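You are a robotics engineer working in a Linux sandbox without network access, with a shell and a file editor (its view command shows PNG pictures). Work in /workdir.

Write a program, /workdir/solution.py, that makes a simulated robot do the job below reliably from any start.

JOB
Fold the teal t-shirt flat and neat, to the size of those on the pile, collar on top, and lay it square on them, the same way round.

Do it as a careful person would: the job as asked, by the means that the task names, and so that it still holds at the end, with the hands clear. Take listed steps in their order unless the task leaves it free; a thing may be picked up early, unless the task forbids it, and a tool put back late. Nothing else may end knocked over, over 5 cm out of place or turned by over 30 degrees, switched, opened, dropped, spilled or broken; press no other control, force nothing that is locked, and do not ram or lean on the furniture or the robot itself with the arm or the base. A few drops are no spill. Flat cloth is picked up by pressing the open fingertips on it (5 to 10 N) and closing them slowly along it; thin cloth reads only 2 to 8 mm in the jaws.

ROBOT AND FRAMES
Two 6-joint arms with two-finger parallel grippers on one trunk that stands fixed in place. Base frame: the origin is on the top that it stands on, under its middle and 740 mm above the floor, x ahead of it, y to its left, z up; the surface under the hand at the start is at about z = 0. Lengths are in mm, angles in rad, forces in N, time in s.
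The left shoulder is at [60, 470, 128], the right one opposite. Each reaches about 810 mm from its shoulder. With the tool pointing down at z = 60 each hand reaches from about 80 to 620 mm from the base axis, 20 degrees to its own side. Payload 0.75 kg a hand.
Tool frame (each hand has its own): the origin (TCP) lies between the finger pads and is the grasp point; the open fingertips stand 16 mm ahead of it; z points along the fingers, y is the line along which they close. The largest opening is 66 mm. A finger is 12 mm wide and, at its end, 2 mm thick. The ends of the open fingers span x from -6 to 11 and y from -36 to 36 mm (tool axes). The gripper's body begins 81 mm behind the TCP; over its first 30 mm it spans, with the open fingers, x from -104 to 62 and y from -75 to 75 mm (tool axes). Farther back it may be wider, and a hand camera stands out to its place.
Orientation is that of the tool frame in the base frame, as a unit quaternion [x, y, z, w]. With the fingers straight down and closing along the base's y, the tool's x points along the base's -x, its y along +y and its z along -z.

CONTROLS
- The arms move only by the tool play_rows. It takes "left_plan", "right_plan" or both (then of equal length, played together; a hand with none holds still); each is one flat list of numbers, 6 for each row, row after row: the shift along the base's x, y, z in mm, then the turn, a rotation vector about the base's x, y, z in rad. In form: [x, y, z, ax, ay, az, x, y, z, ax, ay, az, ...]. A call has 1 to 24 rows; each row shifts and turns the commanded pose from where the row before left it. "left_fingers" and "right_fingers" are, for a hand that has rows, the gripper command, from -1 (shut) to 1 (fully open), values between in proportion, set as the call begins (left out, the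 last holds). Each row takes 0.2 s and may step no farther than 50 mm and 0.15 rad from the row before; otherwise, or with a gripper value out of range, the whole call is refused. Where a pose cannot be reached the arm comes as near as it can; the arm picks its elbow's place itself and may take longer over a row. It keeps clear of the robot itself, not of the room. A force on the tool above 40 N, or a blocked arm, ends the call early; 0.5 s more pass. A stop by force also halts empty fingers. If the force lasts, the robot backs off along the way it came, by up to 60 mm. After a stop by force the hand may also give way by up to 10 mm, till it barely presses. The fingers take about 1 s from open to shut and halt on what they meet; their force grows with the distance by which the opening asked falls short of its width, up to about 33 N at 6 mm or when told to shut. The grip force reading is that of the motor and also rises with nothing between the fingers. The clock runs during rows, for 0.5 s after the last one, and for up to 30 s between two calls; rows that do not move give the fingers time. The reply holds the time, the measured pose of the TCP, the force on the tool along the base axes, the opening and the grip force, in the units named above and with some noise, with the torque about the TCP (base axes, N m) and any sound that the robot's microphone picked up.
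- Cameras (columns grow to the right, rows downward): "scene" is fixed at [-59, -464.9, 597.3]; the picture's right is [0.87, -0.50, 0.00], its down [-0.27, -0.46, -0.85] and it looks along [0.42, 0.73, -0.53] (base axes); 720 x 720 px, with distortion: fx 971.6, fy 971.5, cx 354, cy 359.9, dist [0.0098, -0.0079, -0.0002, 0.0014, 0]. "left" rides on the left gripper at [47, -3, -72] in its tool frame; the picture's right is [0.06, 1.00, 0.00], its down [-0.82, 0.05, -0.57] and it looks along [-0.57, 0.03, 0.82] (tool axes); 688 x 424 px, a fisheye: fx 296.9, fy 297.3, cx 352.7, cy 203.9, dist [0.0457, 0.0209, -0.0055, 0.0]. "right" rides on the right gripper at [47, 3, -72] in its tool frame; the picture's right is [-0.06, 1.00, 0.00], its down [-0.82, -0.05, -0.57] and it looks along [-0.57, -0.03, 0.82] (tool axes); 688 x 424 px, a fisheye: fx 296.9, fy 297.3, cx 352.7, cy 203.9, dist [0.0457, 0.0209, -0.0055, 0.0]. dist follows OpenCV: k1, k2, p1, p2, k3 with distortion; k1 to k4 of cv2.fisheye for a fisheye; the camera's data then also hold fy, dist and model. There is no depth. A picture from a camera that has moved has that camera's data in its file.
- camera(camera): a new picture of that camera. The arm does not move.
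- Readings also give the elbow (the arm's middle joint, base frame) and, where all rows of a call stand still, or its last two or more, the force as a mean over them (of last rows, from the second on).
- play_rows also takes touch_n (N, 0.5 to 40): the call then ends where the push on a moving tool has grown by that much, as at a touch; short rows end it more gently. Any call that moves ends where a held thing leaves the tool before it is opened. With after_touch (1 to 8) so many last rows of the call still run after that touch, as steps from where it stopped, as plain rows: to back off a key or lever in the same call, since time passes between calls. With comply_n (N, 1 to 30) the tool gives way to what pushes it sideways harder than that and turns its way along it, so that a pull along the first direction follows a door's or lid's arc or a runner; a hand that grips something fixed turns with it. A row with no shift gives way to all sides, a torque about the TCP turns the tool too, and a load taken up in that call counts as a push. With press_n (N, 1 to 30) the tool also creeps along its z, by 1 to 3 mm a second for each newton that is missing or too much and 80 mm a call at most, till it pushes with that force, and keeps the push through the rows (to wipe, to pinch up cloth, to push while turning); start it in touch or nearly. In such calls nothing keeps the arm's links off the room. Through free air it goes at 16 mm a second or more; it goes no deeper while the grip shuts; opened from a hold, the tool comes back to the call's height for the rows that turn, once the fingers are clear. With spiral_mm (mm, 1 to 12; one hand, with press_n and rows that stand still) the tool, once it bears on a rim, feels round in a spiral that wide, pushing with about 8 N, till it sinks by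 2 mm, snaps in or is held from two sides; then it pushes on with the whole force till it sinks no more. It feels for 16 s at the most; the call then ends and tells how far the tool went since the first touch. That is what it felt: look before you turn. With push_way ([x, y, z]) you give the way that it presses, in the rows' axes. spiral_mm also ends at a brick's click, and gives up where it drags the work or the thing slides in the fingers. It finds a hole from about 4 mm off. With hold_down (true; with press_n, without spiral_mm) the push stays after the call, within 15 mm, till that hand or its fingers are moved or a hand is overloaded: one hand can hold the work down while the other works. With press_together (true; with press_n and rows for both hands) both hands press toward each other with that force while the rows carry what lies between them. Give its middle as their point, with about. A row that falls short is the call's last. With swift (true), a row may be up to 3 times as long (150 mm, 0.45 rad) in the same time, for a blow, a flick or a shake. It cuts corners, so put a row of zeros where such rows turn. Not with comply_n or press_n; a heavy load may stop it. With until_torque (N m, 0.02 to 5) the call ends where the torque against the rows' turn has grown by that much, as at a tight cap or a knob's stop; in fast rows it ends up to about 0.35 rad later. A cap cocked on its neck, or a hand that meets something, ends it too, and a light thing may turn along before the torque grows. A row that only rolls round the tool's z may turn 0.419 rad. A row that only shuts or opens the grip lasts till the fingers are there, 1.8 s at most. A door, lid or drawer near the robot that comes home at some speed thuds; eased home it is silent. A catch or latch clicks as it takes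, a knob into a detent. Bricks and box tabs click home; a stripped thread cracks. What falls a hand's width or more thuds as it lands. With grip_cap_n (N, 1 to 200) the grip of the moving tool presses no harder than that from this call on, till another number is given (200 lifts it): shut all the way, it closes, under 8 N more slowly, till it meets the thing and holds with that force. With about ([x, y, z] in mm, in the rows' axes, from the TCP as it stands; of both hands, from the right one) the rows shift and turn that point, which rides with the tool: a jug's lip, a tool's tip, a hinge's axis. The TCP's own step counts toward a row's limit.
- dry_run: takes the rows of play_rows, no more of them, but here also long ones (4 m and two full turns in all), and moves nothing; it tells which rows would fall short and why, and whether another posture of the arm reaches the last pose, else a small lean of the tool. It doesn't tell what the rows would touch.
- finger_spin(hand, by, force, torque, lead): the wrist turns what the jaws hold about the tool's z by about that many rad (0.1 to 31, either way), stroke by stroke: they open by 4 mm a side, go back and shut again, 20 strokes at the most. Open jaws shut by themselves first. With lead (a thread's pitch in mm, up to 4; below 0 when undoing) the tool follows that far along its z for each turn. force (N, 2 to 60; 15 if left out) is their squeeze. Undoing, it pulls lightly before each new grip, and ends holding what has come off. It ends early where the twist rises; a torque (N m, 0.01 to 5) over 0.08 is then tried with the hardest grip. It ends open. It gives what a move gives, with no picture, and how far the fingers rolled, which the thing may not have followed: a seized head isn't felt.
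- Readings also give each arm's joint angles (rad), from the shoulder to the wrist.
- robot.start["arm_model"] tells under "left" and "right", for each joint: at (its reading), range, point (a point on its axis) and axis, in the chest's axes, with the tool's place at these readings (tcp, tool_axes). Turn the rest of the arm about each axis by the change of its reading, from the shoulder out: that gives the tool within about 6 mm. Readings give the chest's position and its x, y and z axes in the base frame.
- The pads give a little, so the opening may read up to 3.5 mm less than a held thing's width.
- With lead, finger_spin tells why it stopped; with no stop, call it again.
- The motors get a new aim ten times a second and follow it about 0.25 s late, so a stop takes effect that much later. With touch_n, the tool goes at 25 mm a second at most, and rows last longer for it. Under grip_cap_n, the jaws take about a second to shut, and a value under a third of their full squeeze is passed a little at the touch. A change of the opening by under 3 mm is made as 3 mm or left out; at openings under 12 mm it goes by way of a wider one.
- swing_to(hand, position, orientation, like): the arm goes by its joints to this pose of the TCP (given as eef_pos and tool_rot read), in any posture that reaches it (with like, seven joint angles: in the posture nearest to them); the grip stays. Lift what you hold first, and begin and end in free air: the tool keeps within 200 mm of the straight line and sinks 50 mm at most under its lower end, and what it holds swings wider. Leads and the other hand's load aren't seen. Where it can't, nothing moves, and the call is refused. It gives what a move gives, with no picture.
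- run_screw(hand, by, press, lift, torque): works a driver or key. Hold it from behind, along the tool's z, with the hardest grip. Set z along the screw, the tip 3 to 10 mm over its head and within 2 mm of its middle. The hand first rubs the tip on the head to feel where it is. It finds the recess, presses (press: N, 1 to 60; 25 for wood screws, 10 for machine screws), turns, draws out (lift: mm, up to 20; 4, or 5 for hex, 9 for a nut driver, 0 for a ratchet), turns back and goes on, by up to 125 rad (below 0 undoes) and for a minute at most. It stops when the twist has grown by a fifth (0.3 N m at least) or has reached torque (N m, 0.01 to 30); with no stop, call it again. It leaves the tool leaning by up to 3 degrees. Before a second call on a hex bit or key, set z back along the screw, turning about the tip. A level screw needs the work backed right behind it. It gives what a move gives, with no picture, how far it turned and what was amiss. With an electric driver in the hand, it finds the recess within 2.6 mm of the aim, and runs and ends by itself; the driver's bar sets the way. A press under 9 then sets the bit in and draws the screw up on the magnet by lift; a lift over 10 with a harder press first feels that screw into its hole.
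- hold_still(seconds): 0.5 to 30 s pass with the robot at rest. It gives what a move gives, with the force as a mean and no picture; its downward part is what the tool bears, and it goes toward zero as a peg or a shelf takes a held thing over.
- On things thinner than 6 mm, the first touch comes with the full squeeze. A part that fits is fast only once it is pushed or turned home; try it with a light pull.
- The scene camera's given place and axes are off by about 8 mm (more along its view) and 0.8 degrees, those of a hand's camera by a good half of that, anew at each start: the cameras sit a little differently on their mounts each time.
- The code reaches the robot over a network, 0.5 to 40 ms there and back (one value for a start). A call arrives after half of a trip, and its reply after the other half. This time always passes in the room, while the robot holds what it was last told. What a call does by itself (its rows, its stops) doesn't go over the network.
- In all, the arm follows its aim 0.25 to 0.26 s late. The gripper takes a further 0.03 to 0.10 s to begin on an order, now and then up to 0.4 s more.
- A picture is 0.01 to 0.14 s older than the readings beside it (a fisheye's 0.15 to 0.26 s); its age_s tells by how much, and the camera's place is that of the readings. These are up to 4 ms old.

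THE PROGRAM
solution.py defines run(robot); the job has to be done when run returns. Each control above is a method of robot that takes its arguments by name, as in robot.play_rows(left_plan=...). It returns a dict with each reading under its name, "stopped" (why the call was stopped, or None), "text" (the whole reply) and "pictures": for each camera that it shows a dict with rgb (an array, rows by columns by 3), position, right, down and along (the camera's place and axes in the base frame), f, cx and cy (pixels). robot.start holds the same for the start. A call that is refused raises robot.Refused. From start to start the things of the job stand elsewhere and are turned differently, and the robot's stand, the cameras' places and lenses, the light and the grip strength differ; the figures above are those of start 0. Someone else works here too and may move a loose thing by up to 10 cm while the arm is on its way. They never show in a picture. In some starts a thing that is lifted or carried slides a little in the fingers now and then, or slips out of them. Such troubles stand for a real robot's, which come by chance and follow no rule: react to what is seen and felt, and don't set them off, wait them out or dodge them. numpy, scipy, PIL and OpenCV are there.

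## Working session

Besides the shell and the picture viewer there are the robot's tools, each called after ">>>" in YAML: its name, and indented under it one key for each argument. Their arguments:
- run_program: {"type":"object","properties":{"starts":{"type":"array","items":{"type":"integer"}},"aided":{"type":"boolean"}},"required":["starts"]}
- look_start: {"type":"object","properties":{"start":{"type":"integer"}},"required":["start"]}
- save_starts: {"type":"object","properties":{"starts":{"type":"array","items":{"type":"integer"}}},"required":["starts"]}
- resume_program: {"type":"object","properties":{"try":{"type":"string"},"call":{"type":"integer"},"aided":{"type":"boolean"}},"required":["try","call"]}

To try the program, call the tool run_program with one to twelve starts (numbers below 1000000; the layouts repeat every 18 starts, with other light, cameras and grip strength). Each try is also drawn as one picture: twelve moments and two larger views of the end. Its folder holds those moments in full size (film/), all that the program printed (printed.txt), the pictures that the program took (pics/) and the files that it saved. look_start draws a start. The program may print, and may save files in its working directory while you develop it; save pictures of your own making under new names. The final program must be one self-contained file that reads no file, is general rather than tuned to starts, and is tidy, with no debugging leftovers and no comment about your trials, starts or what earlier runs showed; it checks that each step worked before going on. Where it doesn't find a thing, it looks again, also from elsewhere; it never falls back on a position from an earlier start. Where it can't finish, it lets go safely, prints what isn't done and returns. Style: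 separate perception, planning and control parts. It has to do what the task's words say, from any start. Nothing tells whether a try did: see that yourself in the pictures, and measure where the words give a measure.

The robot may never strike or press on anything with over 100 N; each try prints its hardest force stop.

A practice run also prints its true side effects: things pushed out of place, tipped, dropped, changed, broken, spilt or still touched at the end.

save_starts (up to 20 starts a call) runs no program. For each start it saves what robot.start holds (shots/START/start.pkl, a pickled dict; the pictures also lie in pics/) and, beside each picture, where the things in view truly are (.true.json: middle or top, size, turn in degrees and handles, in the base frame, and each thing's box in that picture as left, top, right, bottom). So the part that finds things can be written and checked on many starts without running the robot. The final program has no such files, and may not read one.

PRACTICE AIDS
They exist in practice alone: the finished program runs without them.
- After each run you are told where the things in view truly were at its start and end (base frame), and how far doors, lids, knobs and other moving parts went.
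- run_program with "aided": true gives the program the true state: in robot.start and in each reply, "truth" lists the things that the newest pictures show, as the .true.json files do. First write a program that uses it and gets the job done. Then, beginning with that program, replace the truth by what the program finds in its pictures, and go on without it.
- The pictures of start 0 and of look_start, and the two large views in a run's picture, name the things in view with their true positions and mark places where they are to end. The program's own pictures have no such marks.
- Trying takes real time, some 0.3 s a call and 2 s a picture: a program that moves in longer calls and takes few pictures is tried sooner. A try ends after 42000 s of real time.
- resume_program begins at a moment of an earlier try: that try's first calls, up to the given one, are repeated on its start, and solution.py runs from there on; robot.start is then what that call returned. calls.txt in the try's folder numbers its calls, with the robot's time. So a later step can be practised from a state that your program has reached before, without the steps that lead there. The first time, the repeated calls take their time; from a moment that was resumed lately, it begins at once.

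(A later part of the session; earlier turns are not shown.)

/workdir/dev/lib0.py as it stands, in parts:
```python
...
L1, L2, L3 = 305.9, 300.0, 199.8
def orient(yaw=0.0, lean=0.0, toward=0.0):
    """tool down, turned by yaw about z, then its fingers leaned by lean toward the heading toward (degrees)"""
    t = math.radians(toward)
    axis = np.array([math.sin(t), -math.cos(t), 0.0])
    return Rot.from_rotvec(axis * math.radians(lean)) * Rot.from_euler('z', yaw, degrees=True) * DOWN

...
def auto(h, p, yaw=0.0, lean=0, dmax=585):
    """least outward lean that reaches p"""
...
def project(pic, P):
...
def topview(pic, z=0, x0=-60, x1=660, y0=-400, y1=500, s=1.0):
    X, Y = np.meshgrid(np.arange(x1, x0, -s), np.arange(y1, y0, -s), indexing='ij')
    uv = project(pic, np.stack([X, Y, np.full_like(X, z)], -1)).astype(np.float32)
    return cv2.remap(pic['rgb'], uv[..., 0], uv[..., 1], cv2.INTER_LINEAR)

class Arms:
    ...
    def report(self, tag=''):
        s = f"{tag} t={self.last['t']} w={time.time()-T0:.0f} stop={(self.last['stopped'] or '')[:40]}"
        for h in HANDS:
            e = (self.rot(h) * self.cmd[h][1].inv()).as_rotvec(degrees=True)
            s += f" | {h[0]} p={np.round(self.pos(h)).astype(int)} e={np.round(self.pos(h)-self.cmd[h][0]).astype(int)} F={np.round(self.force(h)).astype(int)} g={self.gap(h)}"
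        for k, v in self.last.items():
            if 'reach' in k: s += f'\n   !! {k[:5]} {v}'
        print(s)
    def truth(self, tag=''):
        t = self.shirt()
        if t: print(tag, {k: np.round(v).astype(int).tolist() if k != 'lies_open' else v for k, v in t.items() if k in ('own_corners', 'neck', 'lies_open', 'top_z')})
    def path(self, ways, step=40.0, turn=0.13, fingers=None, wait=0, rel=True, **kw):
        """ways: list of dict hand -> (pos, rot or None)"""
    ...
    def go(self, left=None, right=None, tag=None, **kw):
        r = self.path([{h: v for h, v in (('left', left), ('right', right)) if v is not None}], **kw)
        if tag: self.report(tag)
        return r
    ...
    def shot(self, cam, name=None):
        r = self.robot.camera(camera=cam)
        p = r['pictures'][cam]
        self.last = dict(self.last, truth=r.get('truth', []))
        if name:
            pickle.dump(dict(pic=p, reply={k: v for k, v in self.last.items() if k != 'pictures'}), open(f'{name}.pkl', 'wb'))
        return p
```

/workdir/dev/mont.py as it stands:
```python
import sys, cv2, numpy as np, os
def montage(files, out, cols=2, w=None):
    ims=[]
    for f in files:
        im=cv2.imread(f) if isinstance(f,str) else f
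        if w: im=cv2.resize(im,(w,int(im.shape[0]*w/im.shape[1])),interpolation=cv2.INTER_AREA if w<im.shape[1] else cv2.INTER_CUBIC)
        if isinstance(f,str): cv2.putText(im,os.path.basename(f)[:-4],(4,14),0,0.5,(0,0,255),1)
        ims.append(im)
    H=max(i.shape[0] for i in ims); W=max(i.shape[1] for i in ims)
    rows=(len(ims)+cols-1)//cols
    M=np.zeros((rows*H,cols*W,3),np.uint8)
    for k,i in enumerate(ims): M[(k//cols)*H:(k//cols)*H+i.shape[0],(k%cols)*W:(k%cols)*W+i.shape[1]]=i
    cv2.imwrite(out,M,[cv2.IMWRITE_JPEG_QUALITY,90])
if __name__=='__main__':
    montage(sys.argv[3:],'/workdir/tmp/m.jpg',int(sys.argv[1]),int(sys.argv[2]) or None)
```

View /workdir/tmp/m.jpg

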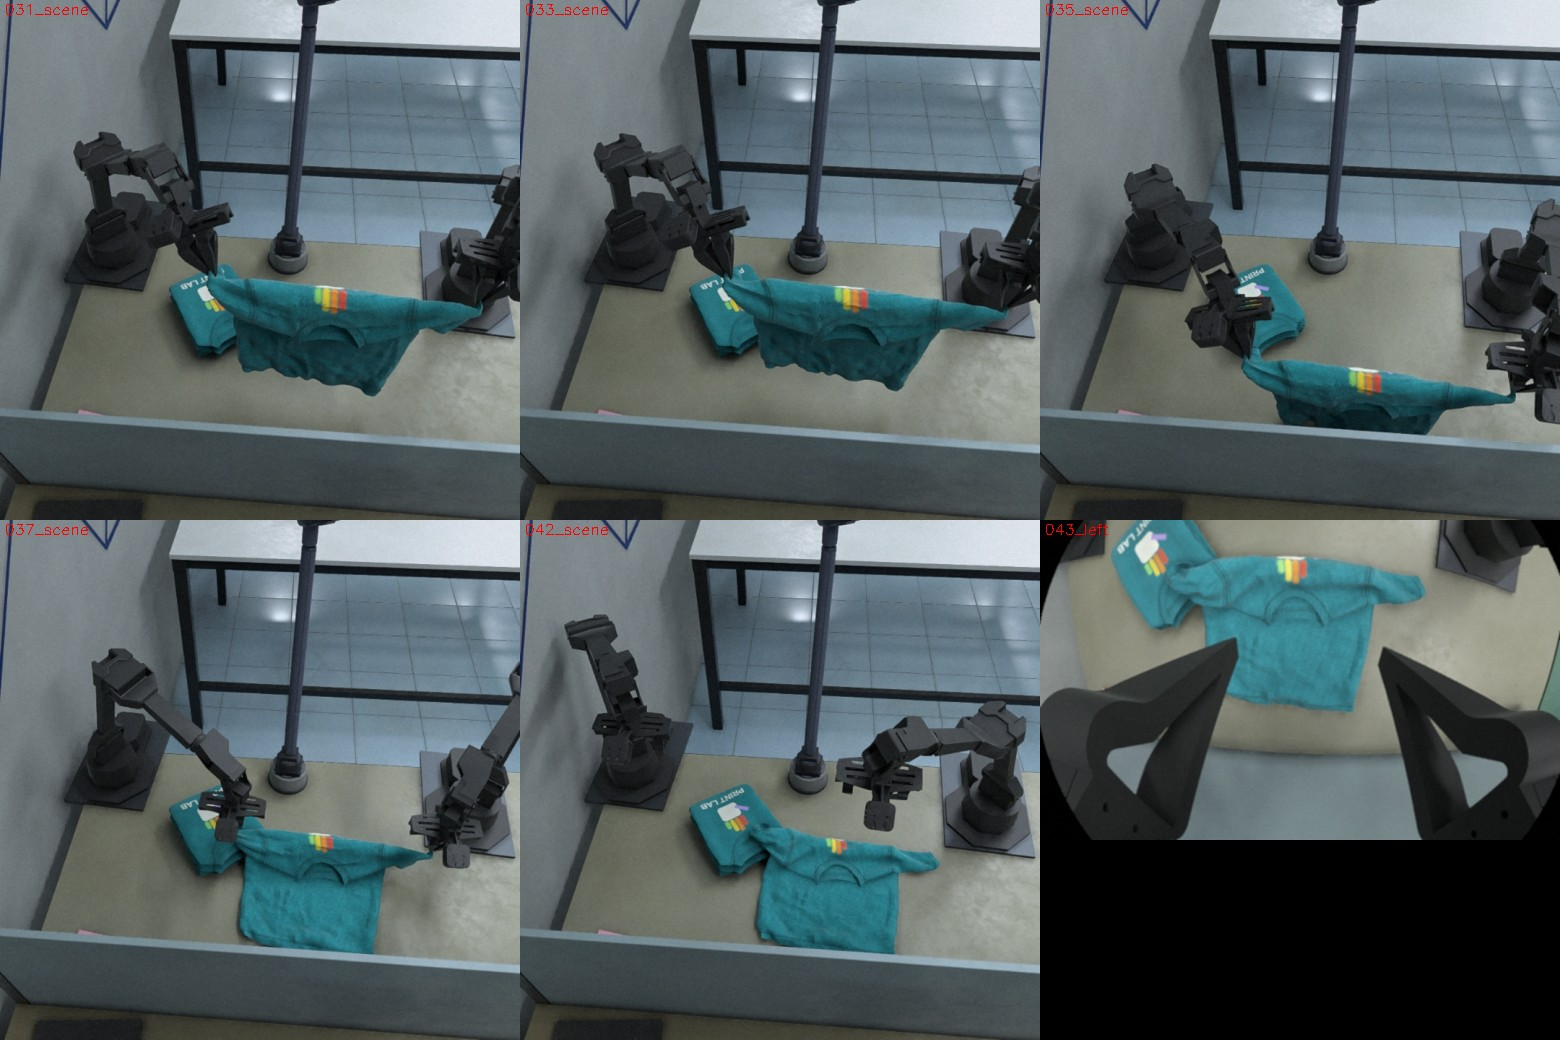

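```bash
cd /workdir; cat > dev/tv.py <<'EOF'
import pickle, sys, numpy as np, json, os
exec(open('/workdir/dev/lib0.py').read())
sys.path.insert(0,'/workdir/dev')
from mont import montage
def load(f):
    if f.endswith('.pkl'):
        d=pickle.load(open(f,'rb')); return d['pic'], d['reply'].get('truth',[])
    p=json.load(open(f[:-4]+'.json'))
    p={k:(np.array(v) if isinstance(v,list) else v) for k,v in p.items()}
    p['rgb']=cv2.imread(f)[...,::-1].copy()
    return p, []
def view(f,z,x0=0,x1=620,y0=-330,y1=440,s=1.0):
    pic,truth=load(f)
    T=topview(pic,z=z,x0=x0,x1=x1,y0=y0,y1=y1,s=s)[...,::-1].copy()
    px=lambda c:(int((y1-c[1])/s),int((x1-c[0])/s))
    for x in range(0,700,100):
        for y in range(-400,500,100):
            cv2.drawMarker(T,px((x,y)),(0,0,0),0,6)
        cv2.putText(T,str(x),(0,px((x,0))[1]),0,0.4,(0,0,200))
    for y in range(-400,500,100): cv2.putText(T,str(y),(px((0,y))[0],10),0,0.4,(0,0,200))
    for t in truth:
        if 'own_corners' in t:
            for c in t['own_corners']+[t['neck']]: cv2.circle(T,px(c),4,(0,0,255),1)
    cv2.putText(T,os.path.basename(f),(5,T.shape[0]-5),0,0.5,(0,0,255))
    return T
if __name__=='__main__':
    montage([view(f,float(sys.argv[1])) for f in sys.argv[2:]],'/workdir/tmp/m.jpg',2)
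EOF
python3 dev/tv.py -5 runs/005_start5/scene.pkl runs/005_start5/left.pkl
```

```text
(no output)
```

View /workdir/tmp/m.jpg

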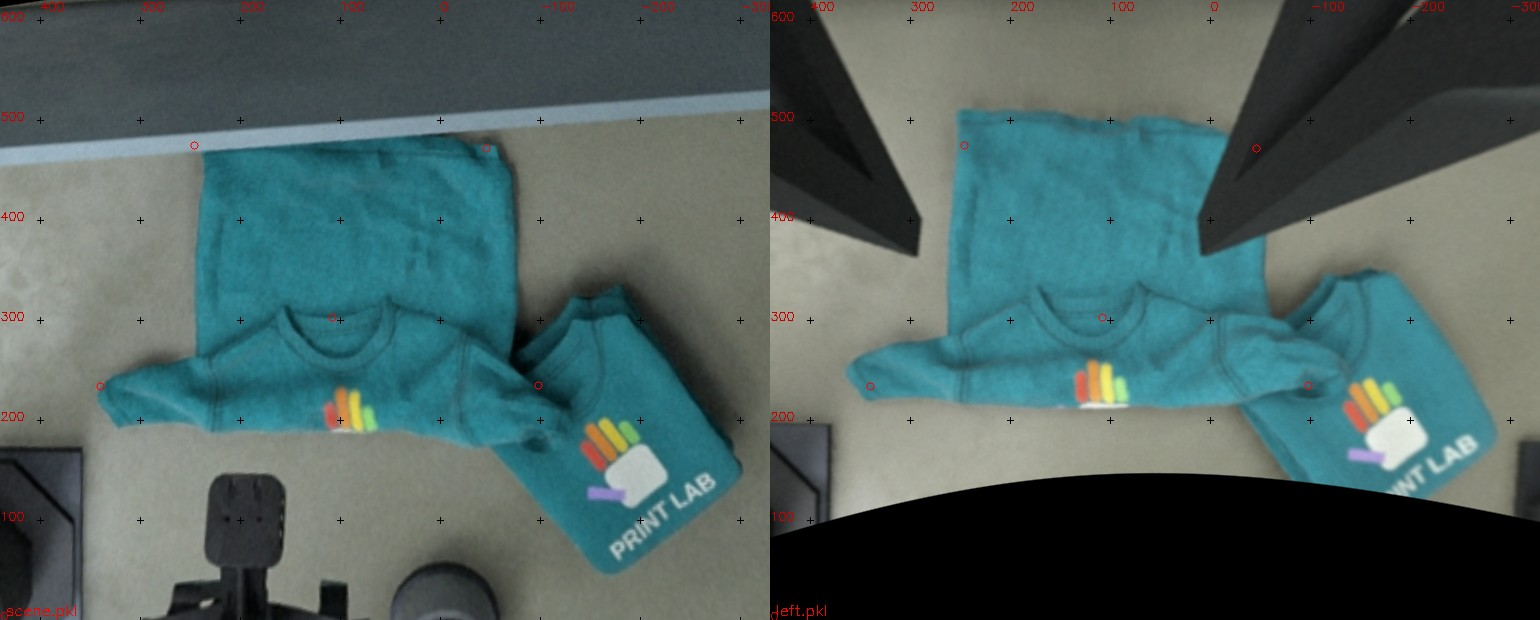

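```bash
cd /workdir/dev
cat > e4.py <<'EOF'
def run(robot):
    A = Arms(robot)
    print(time.strftime('%X'))
    A.shot('scene', 'c_scene')
    poses = [(170,130,340,0,0),(170,130,220,0,0),(170,130,120,0,0),(300,130,300,0,15),(300,280,320,-90,0),(420,100,250,-135,0),(330,0,200,-135,0),(250,0,200,-90,0),(200,-80,160,-90,0),(350,200,130,-135,0),(170,250,300,-30,0),(170,130,340,0,0)]
    for h, o, sg in (('left', 'right', 1), ('right', 'left', -1)):
        A.go(**{o: auto(o, [330, -sg * 480, 250])})
        for i, (x, y, z, yaw, lean) in enumerate(poses):
            if h == 'right' and i in (7, 8): x, y, yaw = x + 100, y + 150, -160
            if h == 'right' and i in (0, 1, 2, 11): x, y = 130, 180
            p = [x, sg * y, z]
            A.go(**{h: (p, orient(0, lean, 180)) if lean else auto(h, p, sg * yaw)}, wait=1)
            A.shot(h, f'c_{h}_{i:02d}')
    A.report('end')
    print(time.strftime('%X'))
EOF
cat lib0.py e4.py > ../solution.py
```

```text
(no output)
```

>>> run_program:
  starts: [0,5,8,13]
  aided: true

```text
start 0: the program ran to its end; ended at 55 s after 51 calls; force stops 0; side effects: none; picture: runs/006_start0/film.png
truly, at the start (base frame, mm): teal t-shirt middle [312.0, 22.0, 24.0], its own corners (two of the hem, then the upper outer ends) [[281.0, 36.0, 1.0], [272.0, 12.0, 1.0], [329.0, -67.0, 1.0], [214.0, 90.0, 1.0]], the middle of its top edge [322.0, 68.0, 1.0], 25% lying open; folded teal t-shirt middle [137.0, -228.0, 49.0]; folded teal t-shirt middle [143.0, -226.0, 29.0]; folded teal t-shirt middle [135.0, -223.0, 9.0]; lint roller middle [503.0, 508.0, 25.0], turned -78.0 degrees
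truly, at the end (base frame, mm): teal t-shirt middle [312.0, 22.0, 24.0], its own corners (two of the hem, then the upper outer ends) [[281.0, 36.0, 1.0], [272.0, 12.0, 1.0], [329.0, -67.0, 1.0], [214.0, 90.0, 1.0]], the middle of its top edge [322.0, 68.0, 1.0], 25% lying open; lint roller middle [503.0, 508.0, 25.0], turned -78.0 degrees; folded teal t-shirt middle [137.0, -228.0, 49.0]; folded teal t-shirt middle [143.0, -226.0, 29.0]; folded teal t-shirt middle [135.0, -223.0, 9.0]
03:53:06
end t=54.8 w=52 stop= | l p=[328 478 250] e=[-2 -2  0] F=[-2 -1 -1] g=65.9 | r p=[ 128 -181  343] e=[-2 -1  3] F=[-1 -5 -5] g=65.9
03:53:58

start 5: the program ran to its end; ended at 53 s after 51 calls; force stops 0; side effects: none; picture: runs/006_start5/film.png
truly, at the start (base frame, mm): teal t-shirt middle [225.0, 177.0, 17.0], its own corners (two of the hem, then the upper outer ends) [[192.0, 184.0, -6.0], [188.0, 159.0, -6.0], [261.0, 93.0, -7.0], [116.0, 224.0, -7.0]], the middle of its top edge [226.0, 224.0, -7.0], 25% lying open; sticky notes middle [551.0, -374.0, -3.0], turned -94.0 degrees; lint roller middle [471.0, 633.0, 18.0], turned -77.0 degrees; folded teal t-shirt middle [213.0, -156.0, 41.0]; folded teal t-shirt middle [218.0, -153.0, 21.0]; folded teal t-shirt middle [210.0, -153.0, 2.0]
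truly, at the end (base frame, mm): teal t-shirt middle [225.0, 177.0, 17.0], its own corners (two of the hem, then the upper outer ends) [[192.0, 184.0, -6.0], [188.0, 159.0, -6.0], [261.0, 93.0, -7.0], [116.0, 224.0, -7.0]], the middle of its top edge [226.0, 224.0, -7.0], 25% lying open; lint roller middle [471.0, 633.0, 18.0], turned -77.0 degrees; folded teal t-shirt middle [213.0, -156.0, 41.0]; folded teal t-shirt middle [218.0, -153.0, 21.0]; folded teal t-shirt middle [210.0, -153.0, 2.0]
03:53:04
end t=52.9 w=50 stop= | l p=[326 478 251] e=[-4 -2  1] F=[1 0 1] g=65.9 | r p=[ 128 -181  344] e=[-2 -1  4] F=[ 0 -5 -6] g=65.9
03:53:55

start 8: the program ran to its end; ended at 55 s after 51 calls; force stops 0; side effects: none; picture: runs/006_start8/film.png
truly, at the start (base frame, mm): teal t-shirt middle [205.0, 139.0, 19.0], its own corners (two of the hem, then the upper outer ends) [[174.0, 154.0, -4.0], [165.0, 131.0, -4.0], [219.0, 49.0, -5.0], [110.0, 211.0, -5.0]], the middle of its top edge [217.0, 185.0, -4.0], 25% lying open; sticky notes middle [572.0, -338.0, -1.0], turned -88.0 degrees; lint roller middle [379.0, 654.0, 20.0], turned -71.0 degrees; folded teal t-shirt middle [134.0, -185.0, 43.0]; folded teal t-shirt middle [140.0, -185.0, 23.0]; folded teal t-shirt middle [133.0, -180.0, 4.0]
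truly, at the end (base frame, mm): teal t-shirt middle [205.0, 139.0, 19.0], its own corners (two of the hem, then the upper outer ends) [[174.0, 154.0, -4.0], [165.0, 131.0, -4.0], [219.0, 49.0, -5.0], [110.0, 211.0, -5.0]], the middle of its top edge [217.0, 185.0, -4.0], 25% lying open; lint roller middle [379.0, 654.0, 20.0], turned -71.0 degrees; folded teal t-shirt middle [134.0, -185.0, 43.0]; folded teal t-shirt middle [140.0, -185.0, 23.0]; folded teal t-shirt middle [133.0, -180.0, 4.0]
03:53:05
end t=54.7 w=53 stop= | l p=[326 480 252] e=[-4  0  2] F=[-2  0  0] g=65.9 | r p=[ 130 -183  344] e=[ 0 -3  4] F=[-1 -5 -6] g=65.9
03:53:57

start 13: the program ran to its end; ended at 55 s after 51 calls; force stops 0; side effects: none; picture: runs/006_start13/film.png
truly, at the start (base frame, mm): teal t-shirt middle [286.0, -5.0, 24.0], its own corners (two of the hem, then the upper outer ends) [[261.0, 18.0, 1.0], [245.0, -2.0, 1.0], [275.0, -95.0, 0.0], [215.0, 90.0, 0.0]], the middle of its top edge [310.0, 36.0, 1.0], 25% lying open; folded teal t-shirt middle [135.0, -244.0, 48.0]; folded teal t-shirt middle [141.0, -246.0, 28.0]; folded teal t-shirt middle [136.0, -239.0, 9.0]; sticky notes middle [394.0, -594.0, 4.0], turned -110.0 degrees; lint roller middle [591.0, 396.0, 25.0], turned -93.0 degrees
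truly, at the end (base frame, mm): teal t-shirt middle [286.0, -5.0, 24.0], its own corners (two of the hem, then the upper outer ends) [[261.0, 18.0, 1.0], [245.0, -2.0, 1.0], [275.0, -95.0, 0.0], [215.0, 90.0, 0.0]], the middle of its top edge [310.0, 36.0, 1.0], 25% lying open; folded teal t-shirt middle [135.0, -244.0, 48.0]; folded teal t-shirt middle [141.0, -246.0, 28.0]; folded teal t-shirt middle [136.0, -239.0, 9.0]; lint roller middle [591.0, 396.0, 25.0], turned -93.0 degrees
03:53:04
end t=54.6 w=52 stop= | l p=[327 480 252] e=[-3  0  2] F=[-2  0 -1] g=66.0 | r p=[ 127 -182  343] e=[-3 -2  3] F=[-1 -5 -4] g=66.0
03:53:57
```

```bash
ls /workdir/runs; cd /workdir; grep -H ':.*:' runs/00[6-9]*/printed.txt | cut -c1-80; python3 dev/mont.py 4 400 $(ls runs/006*/pics/*.png | grep -v /000_ | grep -v scene)
```

```text
002_start1
003_start0
004_start5
005_start5
006_start0
006_start13
006_start5
006_start8
runs/006_start0/printed.txt:03:53:06
runs/006_start0/printed.txt:03:53:58
runs/006_start13/printed.txt:03:53:04
runs/006_start13/printed.txt:03:53:57
runs/006_start5/printed.txt:03:53:04
runs/006_start5/printed.txt:03:53:55
runs/006_start8/printed.txt:03:53:05
runs/006_start8/printed.txt:03:53:57
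```

View /workdir/tmp/m.jpg

```text
read_image /workdir/tmp/m.jpg failed: ret.returncode=1, ret.stderr=b'convert: the picture is 1600x5904 pixels; each side may be at most 4096\n'
```

```bash
cd /workdir; python3 dev/mont.py 4 400 $(ls runs/006_start0/pics/*.png | grep -v /000_ | grep -v scene)
```

```text
(no output)
```

View /workdir/tmp/m.jpg

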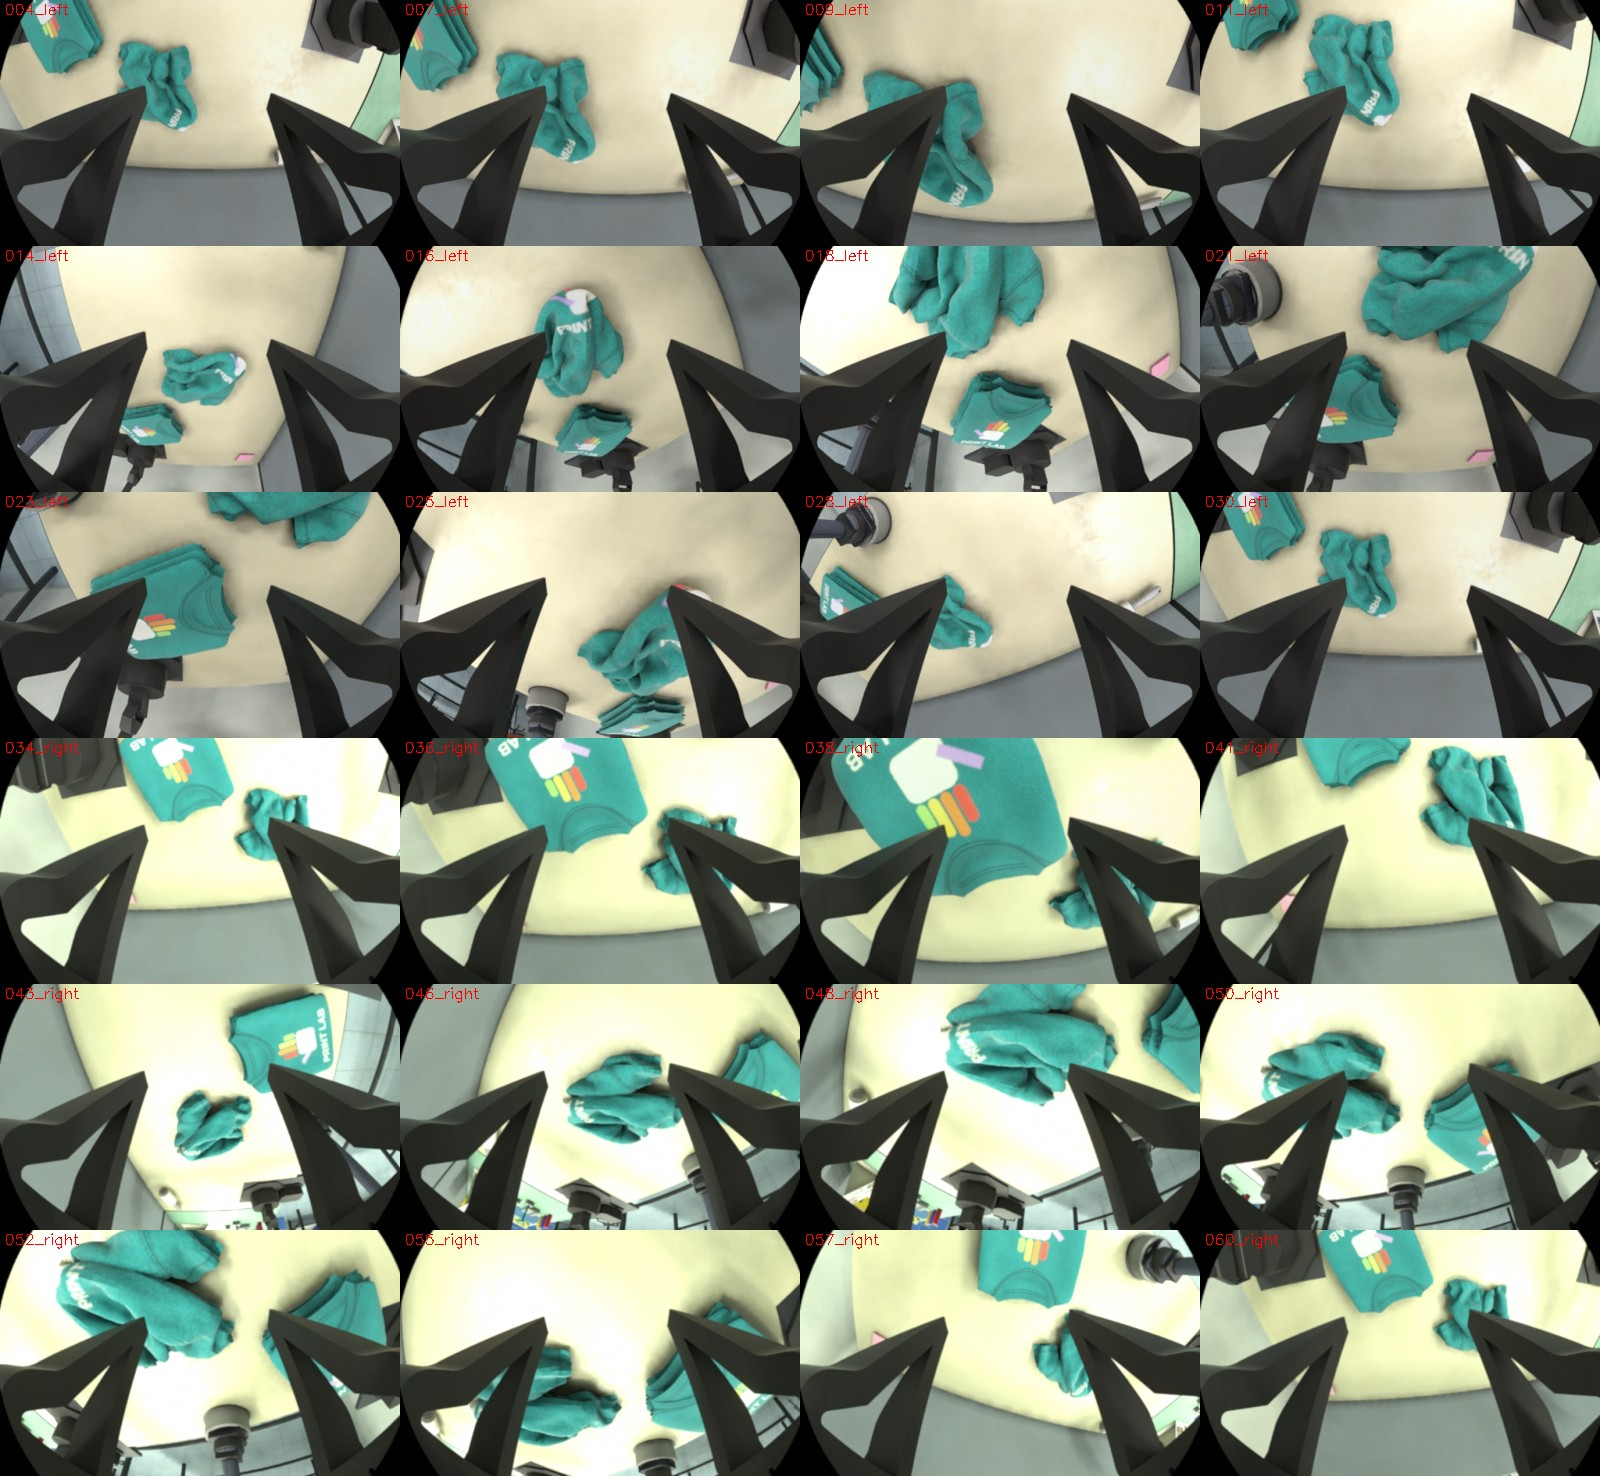

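```bash
cd /workdir; cat > dev/boxcal.py <<'EOF'
import pickle, glob, numpy as np, itertools, sys
exec(open('/workdir/dev/lib0.py').read())
from scipy.optimize import least_squares
np.set_printoptions(suppress=True, precision=1, linewidth=160)
def moved(pic, v):
    R=Rot.from_rotvec(v[:3],degrees=True)
    q=dict(pic); q['position']=pic['position']+v[3:6]
    for k in ('right','down','along'): q[k]=R.apply(pic[k])
    return q
S=np.array(list(itertools.product([-.5,.5],repeat=3)))
def pts(t,mode):
    if 'size' in t:
        return Rot.from_euler('z',t['yaw'],degrees=True).apply(S*t['size'])+t['centre']
    c=np.array(t['corners'])
    if mode==0: return c
    lo,hi=c.min(0),c.max(0); hi[2]=t['top_z']
    return (lo+hi)/2+S*(hi-lo)
if __name__=='__main__':
  for f in ['c_scene','c_left_00','c_left_04','c_right_04']:
    d=pickle.load(open(f'/workdir/runs/006_start5/{f}.pkl','rb'))
    for t in d['reply']['truth']:
        if 'box' not in t: continue
        s=''
        for m in (0,1):
            uv=project(d['pic'],pts(t,m)); s+=f' {np.r_[uv.min(0),uv.max(0)]-t["box"]}'
        print(f,t['name'],t['box'],s)
EOF
python3 dev/boxcal.py
```

```text
(no output)
```

```bash
cd /workdir; python3 -c "
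import pickle
for f in ['c_scene','c_left_00']:
    d=pickle.load(open(f'/workdir/runs/006_start5/{f}.pkl','rb'))
    print(d['reply']['truth'][:2]); print(d['pic'].keys())
"; ls runs/006_start5/pics | head; cat runs/006_start5/pics/004_left.json
```

```text
[{'name': 'teal t-shirt', 'centre': [225.0, 177.0, 17.0], 'corners': [[135.0, 68.0, -2.0], [299.0, 96.0, -3.0], [300.0, 269.0, 22.0], [104.0, 218.0, 3.0]], 'top_z': 62.0, 'own_corners': [[192.0, 184.0, -6.0], [188.0, 159.0, -6.0], [261.0, 93.0, -7.0], [116.0, 224.0, -7.0]], 'lies_open': 0.25, 'neck': [226.0, 224.0, -7.0]}, {'name': 'sticky notes', 'centre': [551.0, -374.0, -3.0], 'size': [76.0, 76.0, 10.0], 'yaw': -94.0, 'tilt': 0, 'foot_top_z': [-8.0, 2.0]}]
dict_keys(['position', 'right', 'down', 'along', 'f', 'cx', 'cy', 'fy', 'dist', 'model', 'age_s', 'rgb'])
[{'name': 'teal t-shirt', 'centre': [225.0, 177.0, 17.0], 'corners': [[135.0, 68.0, -2.0], [299.0, 96.0, -3.0], [300.0, 269.0, 22.0], [104.0, 218.0, 3.0]], 'top_z': 62.0, 'own_corners': [[192.0, 184.0, -6.0], [188.0, 159.0, -6.0], [261.0, 93.0, -7.0], [116.0, 224.0, -7.0]], 'lies_open': 0.25, 'neck': [226.0, 224.0, -7.0]}, {'name': 'sticky notes', 'centre': [551.0, -374.0, -3.0], 'size': [76.0, 76.0, 10.0], 'yaw': -94.0, 'tilt': 0, 'foot_top_z': [-8.0, 2.0]}]
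dict_keys(['position', 'right', 'down', 'along', 'f', 'cx', 'cy', 'fy', 'dist', 'model', 'age_s', 'rgb'])
000_left.json
000_left.png
000_right.json
000_right.png
000_scene.json
000_scene.png
001_scene.json
001_scene.png
004_left.json
004_left.png
{"position": [123.2, 129.9, 408.7], "right": [-0.0604, 0.9981, 0.0053], "down": [0.8124, 0.0461, 0.5813], "along": [0.58, 0.0394, -0.8136], "f": 296.9, "cx": 352.7, "cy": 203.9, "fy": 297.3, "dist": [0.0457, 0.0209, -0.0055, 0.0], "model": "fisheye", "age_s": 0.218}
```

```bash
cd /workdir; cat > dev/ba.py <<'EOF'
import pickle, glob, numpy as np, itertools, sys, os
exec(open('/workdir/dev/lib0.py').read())
from scipy.optimize import least_squares
from scipy.sparse import lil_matrix
np.set_printoptions(suppress=True, precision=1, linewidth=170)
def feats(pic, z=30):
    x1,y1,s=620,520,1.0
    T=topview(pic,z=z,x0=-120,x1=x1,y0=-520,y1=y1,s=s)
    rgb=pic['rgb'].astype(float)
    m=np.full(rgb.shape[:2],255,np.uint8)
    if pic['model']=='fisheye':
        cv2.fillPoly(m,[np.array([[0,220],[252,138],[268,178],[205,424],[0,424]]),np.array([[688,205],[462,128],[448,180],[510,424],[688,424]])],0)
        yy,xx=np.mgrid[:424,:688]; m[np.hypot(xx-352,yy-204)>335]=0
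    M=topview(dict(pic,rgb=m),z=z,x0=-120,x1=x1,y0=-520,y1=y1,s=s)
    M=cv2.erode((M>250).astype(np.uint8),np.ones((9,9)))
    g=cv2.cvtColor(T,cv2.COLOR_RGB2GRAY)
    sift=cv2.SIFT_create(contrastThreshold=0.008)
    kp=sift.detect(g,M)
    seen=set(); k2=[]
    for k in kp:
        key=(round(k.pt[0],1),round(k.pt[1],1))
        if key in seen: continue
        seen.add(key); k.angle=0; k2.append(k)
    kp,de=sift.compute(g,k2)
    P=np.array([[x1-k.pt[1]*s,y1-k.pt[0]*s,z] for k in kp])
    d=P-pic['position']; d/=np.linalg.norm(d,axis=1)[:,None]
    return P,d,de
def run(folder):
    files=sorted(glob.glob(folder+'/c_*.pkl'))
    D=[pickle.load(open(f,'rb')) for f in files]
    F=[feats(d['pic']) for d in D]
    bf=cv2.BFMatcher()
    I,J,A,B=[],[],[],[]
    for i,j in itertools.combinations(range(len(D)),2):
        ms=[m for m,n in bf.knnMatch(F[i][2],F[j][2],k=2) if m.distance<0.7*n.distance and np.linalg.norm(F[i][0][m.queryIdx]-F[j][0][m.trainIdx])<110]
        if len(ms)<8: continue
        for m in ms:
            I.append(i);J.append(j);A.append(F[i][1][m.queryIdx]);B.append(F[j][1][m.trainIdx])
    I,J,A,B=map(np.array,(I,J,A,B))
    C=np.array([d['pic']['position'] for d in D]); n=len(D)
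    def tri(v,I,J,A,B):
        v=v.reshape(n,6); R=Rot.from_rotvec(v[:,:3],degrees=True).as_matrix(); c=C+v[:,3:]
        a=np.einsum('nij,nj->ni',R[I],A); b=np.einsum('nij,nj->ni',R[J],B)
        w=c[J]-c[I]; ab=(a*b).sum(1); wa=(w*a).sum(1); wb=(w*b).sum(1)
        s=(wa-ab*wb)/(1-ab**2+1e-9); t=(ab*wa-wb)/(1-ab**2+1e-9)
        nn=np.cross(a,w); nn/=np.linalg.norm(nn,axis=1)[:,None]+1e-9
        n2=np.cross(b,w); n2/=np.linalg.norm(n2,axis=1)[:,None]+1e-9
        e=0.5*((nn*b).sum(1)-(n2*a).sum(1))
        return e*300, (c[I]+a*s[:,None]+c[J]+b*t[:,None])/2
    sig=np.tile([6,6,6,6,6,6.],(n,1))
    for k,f in enumerate(files):
        if 'scene' in f: sig[k]=[.6,.6,.6,6,6,6]
    v=np.zeros(n*6)
    far=np.linalg.norm(C[I]-C[J],axis=1)>40
    I,J,A,B=I[far],J[far],A[far],B[far]
    for sc in (10,4,2,1,0.7):
        def res(v):
            e=tri(v,I,J,A,B)[0]
            return np.r_[np.sign(e)*np.sqrt(np.log1p((e/sc)**2))*1.0,v/sig.ravel()]
        S=lil_matrix((len(I)+6*n,6*n),dtype=int)
        for k in range(6):
            S[np.arange(len(I)),I*6+k]=1; S[np.arange(len(I)),J*6+k]=1
        S[len(I)+np.arange(6*n),np.arange(6*n)]=1
        v=least_squares(res,v,jac_sparsity=S,max_nfev=25,x_scale=np.tile([1,1,1,5,5,5.],n)).x
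    e,P=tri(v,I,J,A,B); ok=np.abs(e)<1.5
    print(folder,len(I),ok.mean(),np.median(np.abs(e)))
    v=v.reshape(n,6)
    for k,f in enumerate(files):
        p=D[k]['pic']; h='left' if 'left' in f else 'right'
        Rt=Rot.from_quat(D[k]['reply'][h+'_tool_rot'])
        q=np.array(D[k]['reply'][h+'_joint angles'])
        print(os.path.basename(f)[2:-4].ljust(9),str(int((ok&((I==k)|(J==k))).sum())).rjust(4),'base',v[k,:3],'tool',Rt.inv().apply(v[k,:3]),'dp',v[k,3:])
    pickle.dump((files,v,I[ok],J[ok],A[ok],B[ok],P[ok]),open(folder+'/ba.pkl','wb'))
if __name__=='__main__':
    for f in sys.argv[1:]: run(f)
EOF
time python3 dev/ba.py runs/006_start0 runs/006_start5
```

```text
runs/006_start0 4697 0.7775175644028103 0.4474223086828419
left_00    430 base [-0.3 -0.1  0.9] tool [ 0.3 -0.1 -0.9] dp [-0.4 -5.2  0.4]
left_01    370 base [-0.6 -0.5  1.1] tool [ 0.6 -0.5 -1.1] dp [-1.6 -4.1 -2.8]
left_02     81 base [-0.1  0.6  0.9] tool [ 0.1  0.6 -1. ] dp [ 3.  -4.1  0. ]
left_03    376 base [0.5 0.3 1.1] tool [-0.2  0.3 -1.2] dp [ 5.6 -6.8 -1.5]
left_04    115 base [-0.5 -0.8  1.2] tool [-0.8 -0.6 -1.2] dp [ 0.8 -1.1  3.1]
left_05    214 base [-1.1 -0.4  1.1] tool [-1.1 -0.3 -1.2] dp [ 0.6  0.2 -1.4]
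left_06    527 base [-1.2 -0.1  1. ] tool [-1.  -0.6 -1.1] dp [-1.9 -1.4 -3.9]
left_07    373 base [-0.7 -0.6  1.1] tool [-0.6 -0.7 -1.2] dp [-4.7 -4.1 -3.9]
left_08    319 base [-0.6 -0.   1.2] tool [-0.2 -0.5 -1.2] dp [-6.4 -5.6 -4.1]
left_09     44 base [-0.9 -0.7  1.5] tool [-1.2 -0.2 -1.4] dp [2.3 5.5 0.1]
left_10    124 base [-0.3 -0.2  0.9] tool [ 0.1 -0.3 -0.9] dp [ 1. -3.  2.]
left_11    407 base [-0.1  0.1  0.8] tool [ 0.1  0.1 -0.8] dp [ 0.8 -4.5  1.4]
right_00   271 base [ 1.6 -2.1  0.3] tool [-1.6 -2.1 -0.3] dp [ 0.6 -0.9  1.9]
right_01   370 base [ 0.4 -1.8  0.9] tool [-0.4 -1.9 -0.9] dp [1.8 4.4 0.5]
right_02   175 base [-0.  -2.7  1.6] tool [ 0.  -2.7 -1.7] dp [-1.2  4.6 -3.2]
right_03   321 base [-0.2 -2.7 -0.3] tool [ 0.1 -2.7  0.3] dp [ 1.4  3.2 -3.2]
right_04   431 base [-0.7 -2.4  0.4] tool [ 2.4  0.7 -0.4] dp [0.9 1.9 2.6]
right_05   277 base [-0.4 -2.2  0.4] tool [ 1.2  1.8 -0.7] dp [1.2 4.5 0.4]
right_06   420 base [ 0.3 -2.4  0.7] tool [ 1.9  1.5 -0.9] dp [-0.9  8.6  0.3]
right_07   244 base [-0.  -2.3  1.1] tool [ 0.8  2.2 -1.1] dp [-0.4  3.6 -0.1]
right_08   465 base [ 0.3 -2.2  1.2] tool [ 1.   2.  -1.2] dp [-2.6  5.3  0.1]
right_09    38 base [-0.8 -2.1  1.4] tool [ 0.9  2.  -1.4] dp [0.4 2.2 1.7]
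right_10   345 base [ 0.5 -2.3  0.6] tool [ 0.7 -2.3 -0.5] dp [ 2.1  1.7 -0.4]
right_11   343 base [ 0.8 -1.8  0.3] tool [-0.8 -1.8 -0.2] dp [1.3 3.2 2.2]
scene      224 base [-0.  -0.2 -1.1] tool [ 0.  -0.2  1.1] dp [-3.7 -7.8  7.7]
runs/006_start5 9330 0.8381564844587353 0.34973141957196363
left_00    759 base [-2.2  3.3  1.3] tool [ 2.2  3.3 -1.3] dp [-2.   0.7  3.3]
left_01    775 base [-2.3  3.   3. ] tool [ 2.3  3.1 -2.9] dp [-3.7 -3.2  4.7]
left_02    226 base [-2.7  6.6  3.8] tool [ 2.7  6.5 -4. ] dp [ 8.9 -3.2  8.1]
left_03    817 base [-2.6  2.1  1.7] tool [ 3.   2.1 -0.9] dp [-1.  -0.6  5.8]
left_04    294 base [-3.8  1.6  1.9] tool [ 1.6 -3.9 -1.8] dp [-2.6  4.9 -0.8]
left_05    558 base [-3.7  2.7  1.8] tool [-0.7 -4.2 -2.4] dp [ 2.6  7.7 -1.8]
left_06    783 base [-3.   3.4  2. ] tool [ 0.2 -4.3 -2.6] dp [ 2.7  8.7 -1.1]
left_07    687 base [-2.6  3.2  2.5] tool [ 3.3 -2.6 -2.4] dp [-2.8  6.8  1.2]
left_08    712 base [-2.4  3.8  2.3] tool [ 3.3 -2.3 -3. ] dp [-3.5  9.2  0.1]
left_09    150 base [-3.6  2.5  4.1] tool [-0.8 -4.4 -4. ] dp [ 3.   6.6 -2.5]
left_10    150 base [-2.5  3.3  2.2] tool [ 3.9  1.7 -2. ] dp [-2.3 -2.4  2.4]
left_11    793 base [-2.2  3.1  1.4] tool [ 2.1  3.1 -1.4] dp [-2.1  0.3  3.5]
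right_00   623 base [-1.4  1.7  2.7] tool [ 1.4  1.7 -2.8] dp [-2.2  2.8 -0.7]
right_01   598 base [-1.3  1.8  1.8] tool [ 1.4  1.7 -1.8] dp [ 2.1  1.6 -0.5]
right_02   553 base [-1.4  1.6  2.1] tool [ 1.5  1.4 -2.1] dp [ 0.3  1.2 -1.2]
right_03   855 base [-0.9  1.8  2.5] tool [ 1.5  1.8 -2.2] dp [ 5.8 -3.  -0.7]
right_04   791 base [-0.8  1.5  2.1] tool [-1.5  0.9 -2.1] dp [-4.2 -1.5 -0.4]
right_05   318 base [-1.4  1.4  2.1] tool [-2.  -0.3 -2. ] dp [ 0.8 -7.2 -2.7]
right_06   867 base [-1.7  1.1  2. ] tool [-2.   0.2 -2. ] dp [ 2.6 -8.5 -2.9]
right_07   800 base [-0.9  1.8  1.8] tool [-1.5 -1.3 -1.8] dp [ 0.8 -9.2 -2.5]
right_08   320 base [-1.4  1.5  1.8] tool [-1.9 -1.  -1.8] dp [ 2.2 -9.8 -3.1]
right_09   500 base [-1.   1.7  1.5] tool [-1.8 -0.5 -1.5] dp [-1.4 -7.9 -1.4]
right_10   690 base [-2.8  1.5  2. ] tool [ 1.7  2.6 -2.1] dp [ 1.3  4.5 -0.3]
right_11   968 base [-2.6  0.9  2.1] tool [ 2.5  0.9 -2.2] dp [ 4.1  0.5 -3.3]
scene     1053 base [-0.2 -0.3 -0.4] tool [ 0.2 -0.3  0.4] dp [-9.3  0.9 -3.2]
real	0m45.631s
user	0m47.468s
sys	0m0.642s
```

```bash
cd /workdir
python3 - <<'EOF'
import pickle, sys, numpy as np
exec(open('/workdir/dev/lib0.py').read())
sys.path.insert(0,'/workdir/dev')
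from mont import montage
import json
ims=[]
for s in range(18):
    st=pickle.load(open(f'shots/{s}/start.pkl','rb'))
    things={}
    for c in ['scene','left','right']:
        for t in json.load(open(f'shots/{s}/pics/000_{c}.true.json'))['things']: things[(t['name'],tuple(t['centre']))]=t
    z=[t for t in things.values() if 'own_corners' in t][0]['own_corners'][0][2]-1
    k=3.0
    a=topview(st['pictures']['left'],z,-100,800,-600,600,k); b=topview(st['pictures']['right'],z,-100,800,-600,600,k)
    T=np.maximum(a,b)[...,::-1].copy()
    px=lambda c:(int((600-c[1])/k),int((800-c[0])/k))
    for x in (500,600,700): cv2.line(T,px((x,600)),px((x,-600)),(0,0,255),1)
    for y in (-200,0,200): cv2.line(T,px((800,y)),px((-100,y)),(0,0,255),1)
    for t in things.values():
        if 'corners' in t: cv2.polylines(T,[np.array([px(c) for c in t['corners']])],True,(255,0,255))
    cv2.putText(T,str(s),(5,15),0,.5,(0,255,255))
    ims.append(T)
montage(ims,'tmp/m.jpg',4)
EOF
```

```text
(no output)
```

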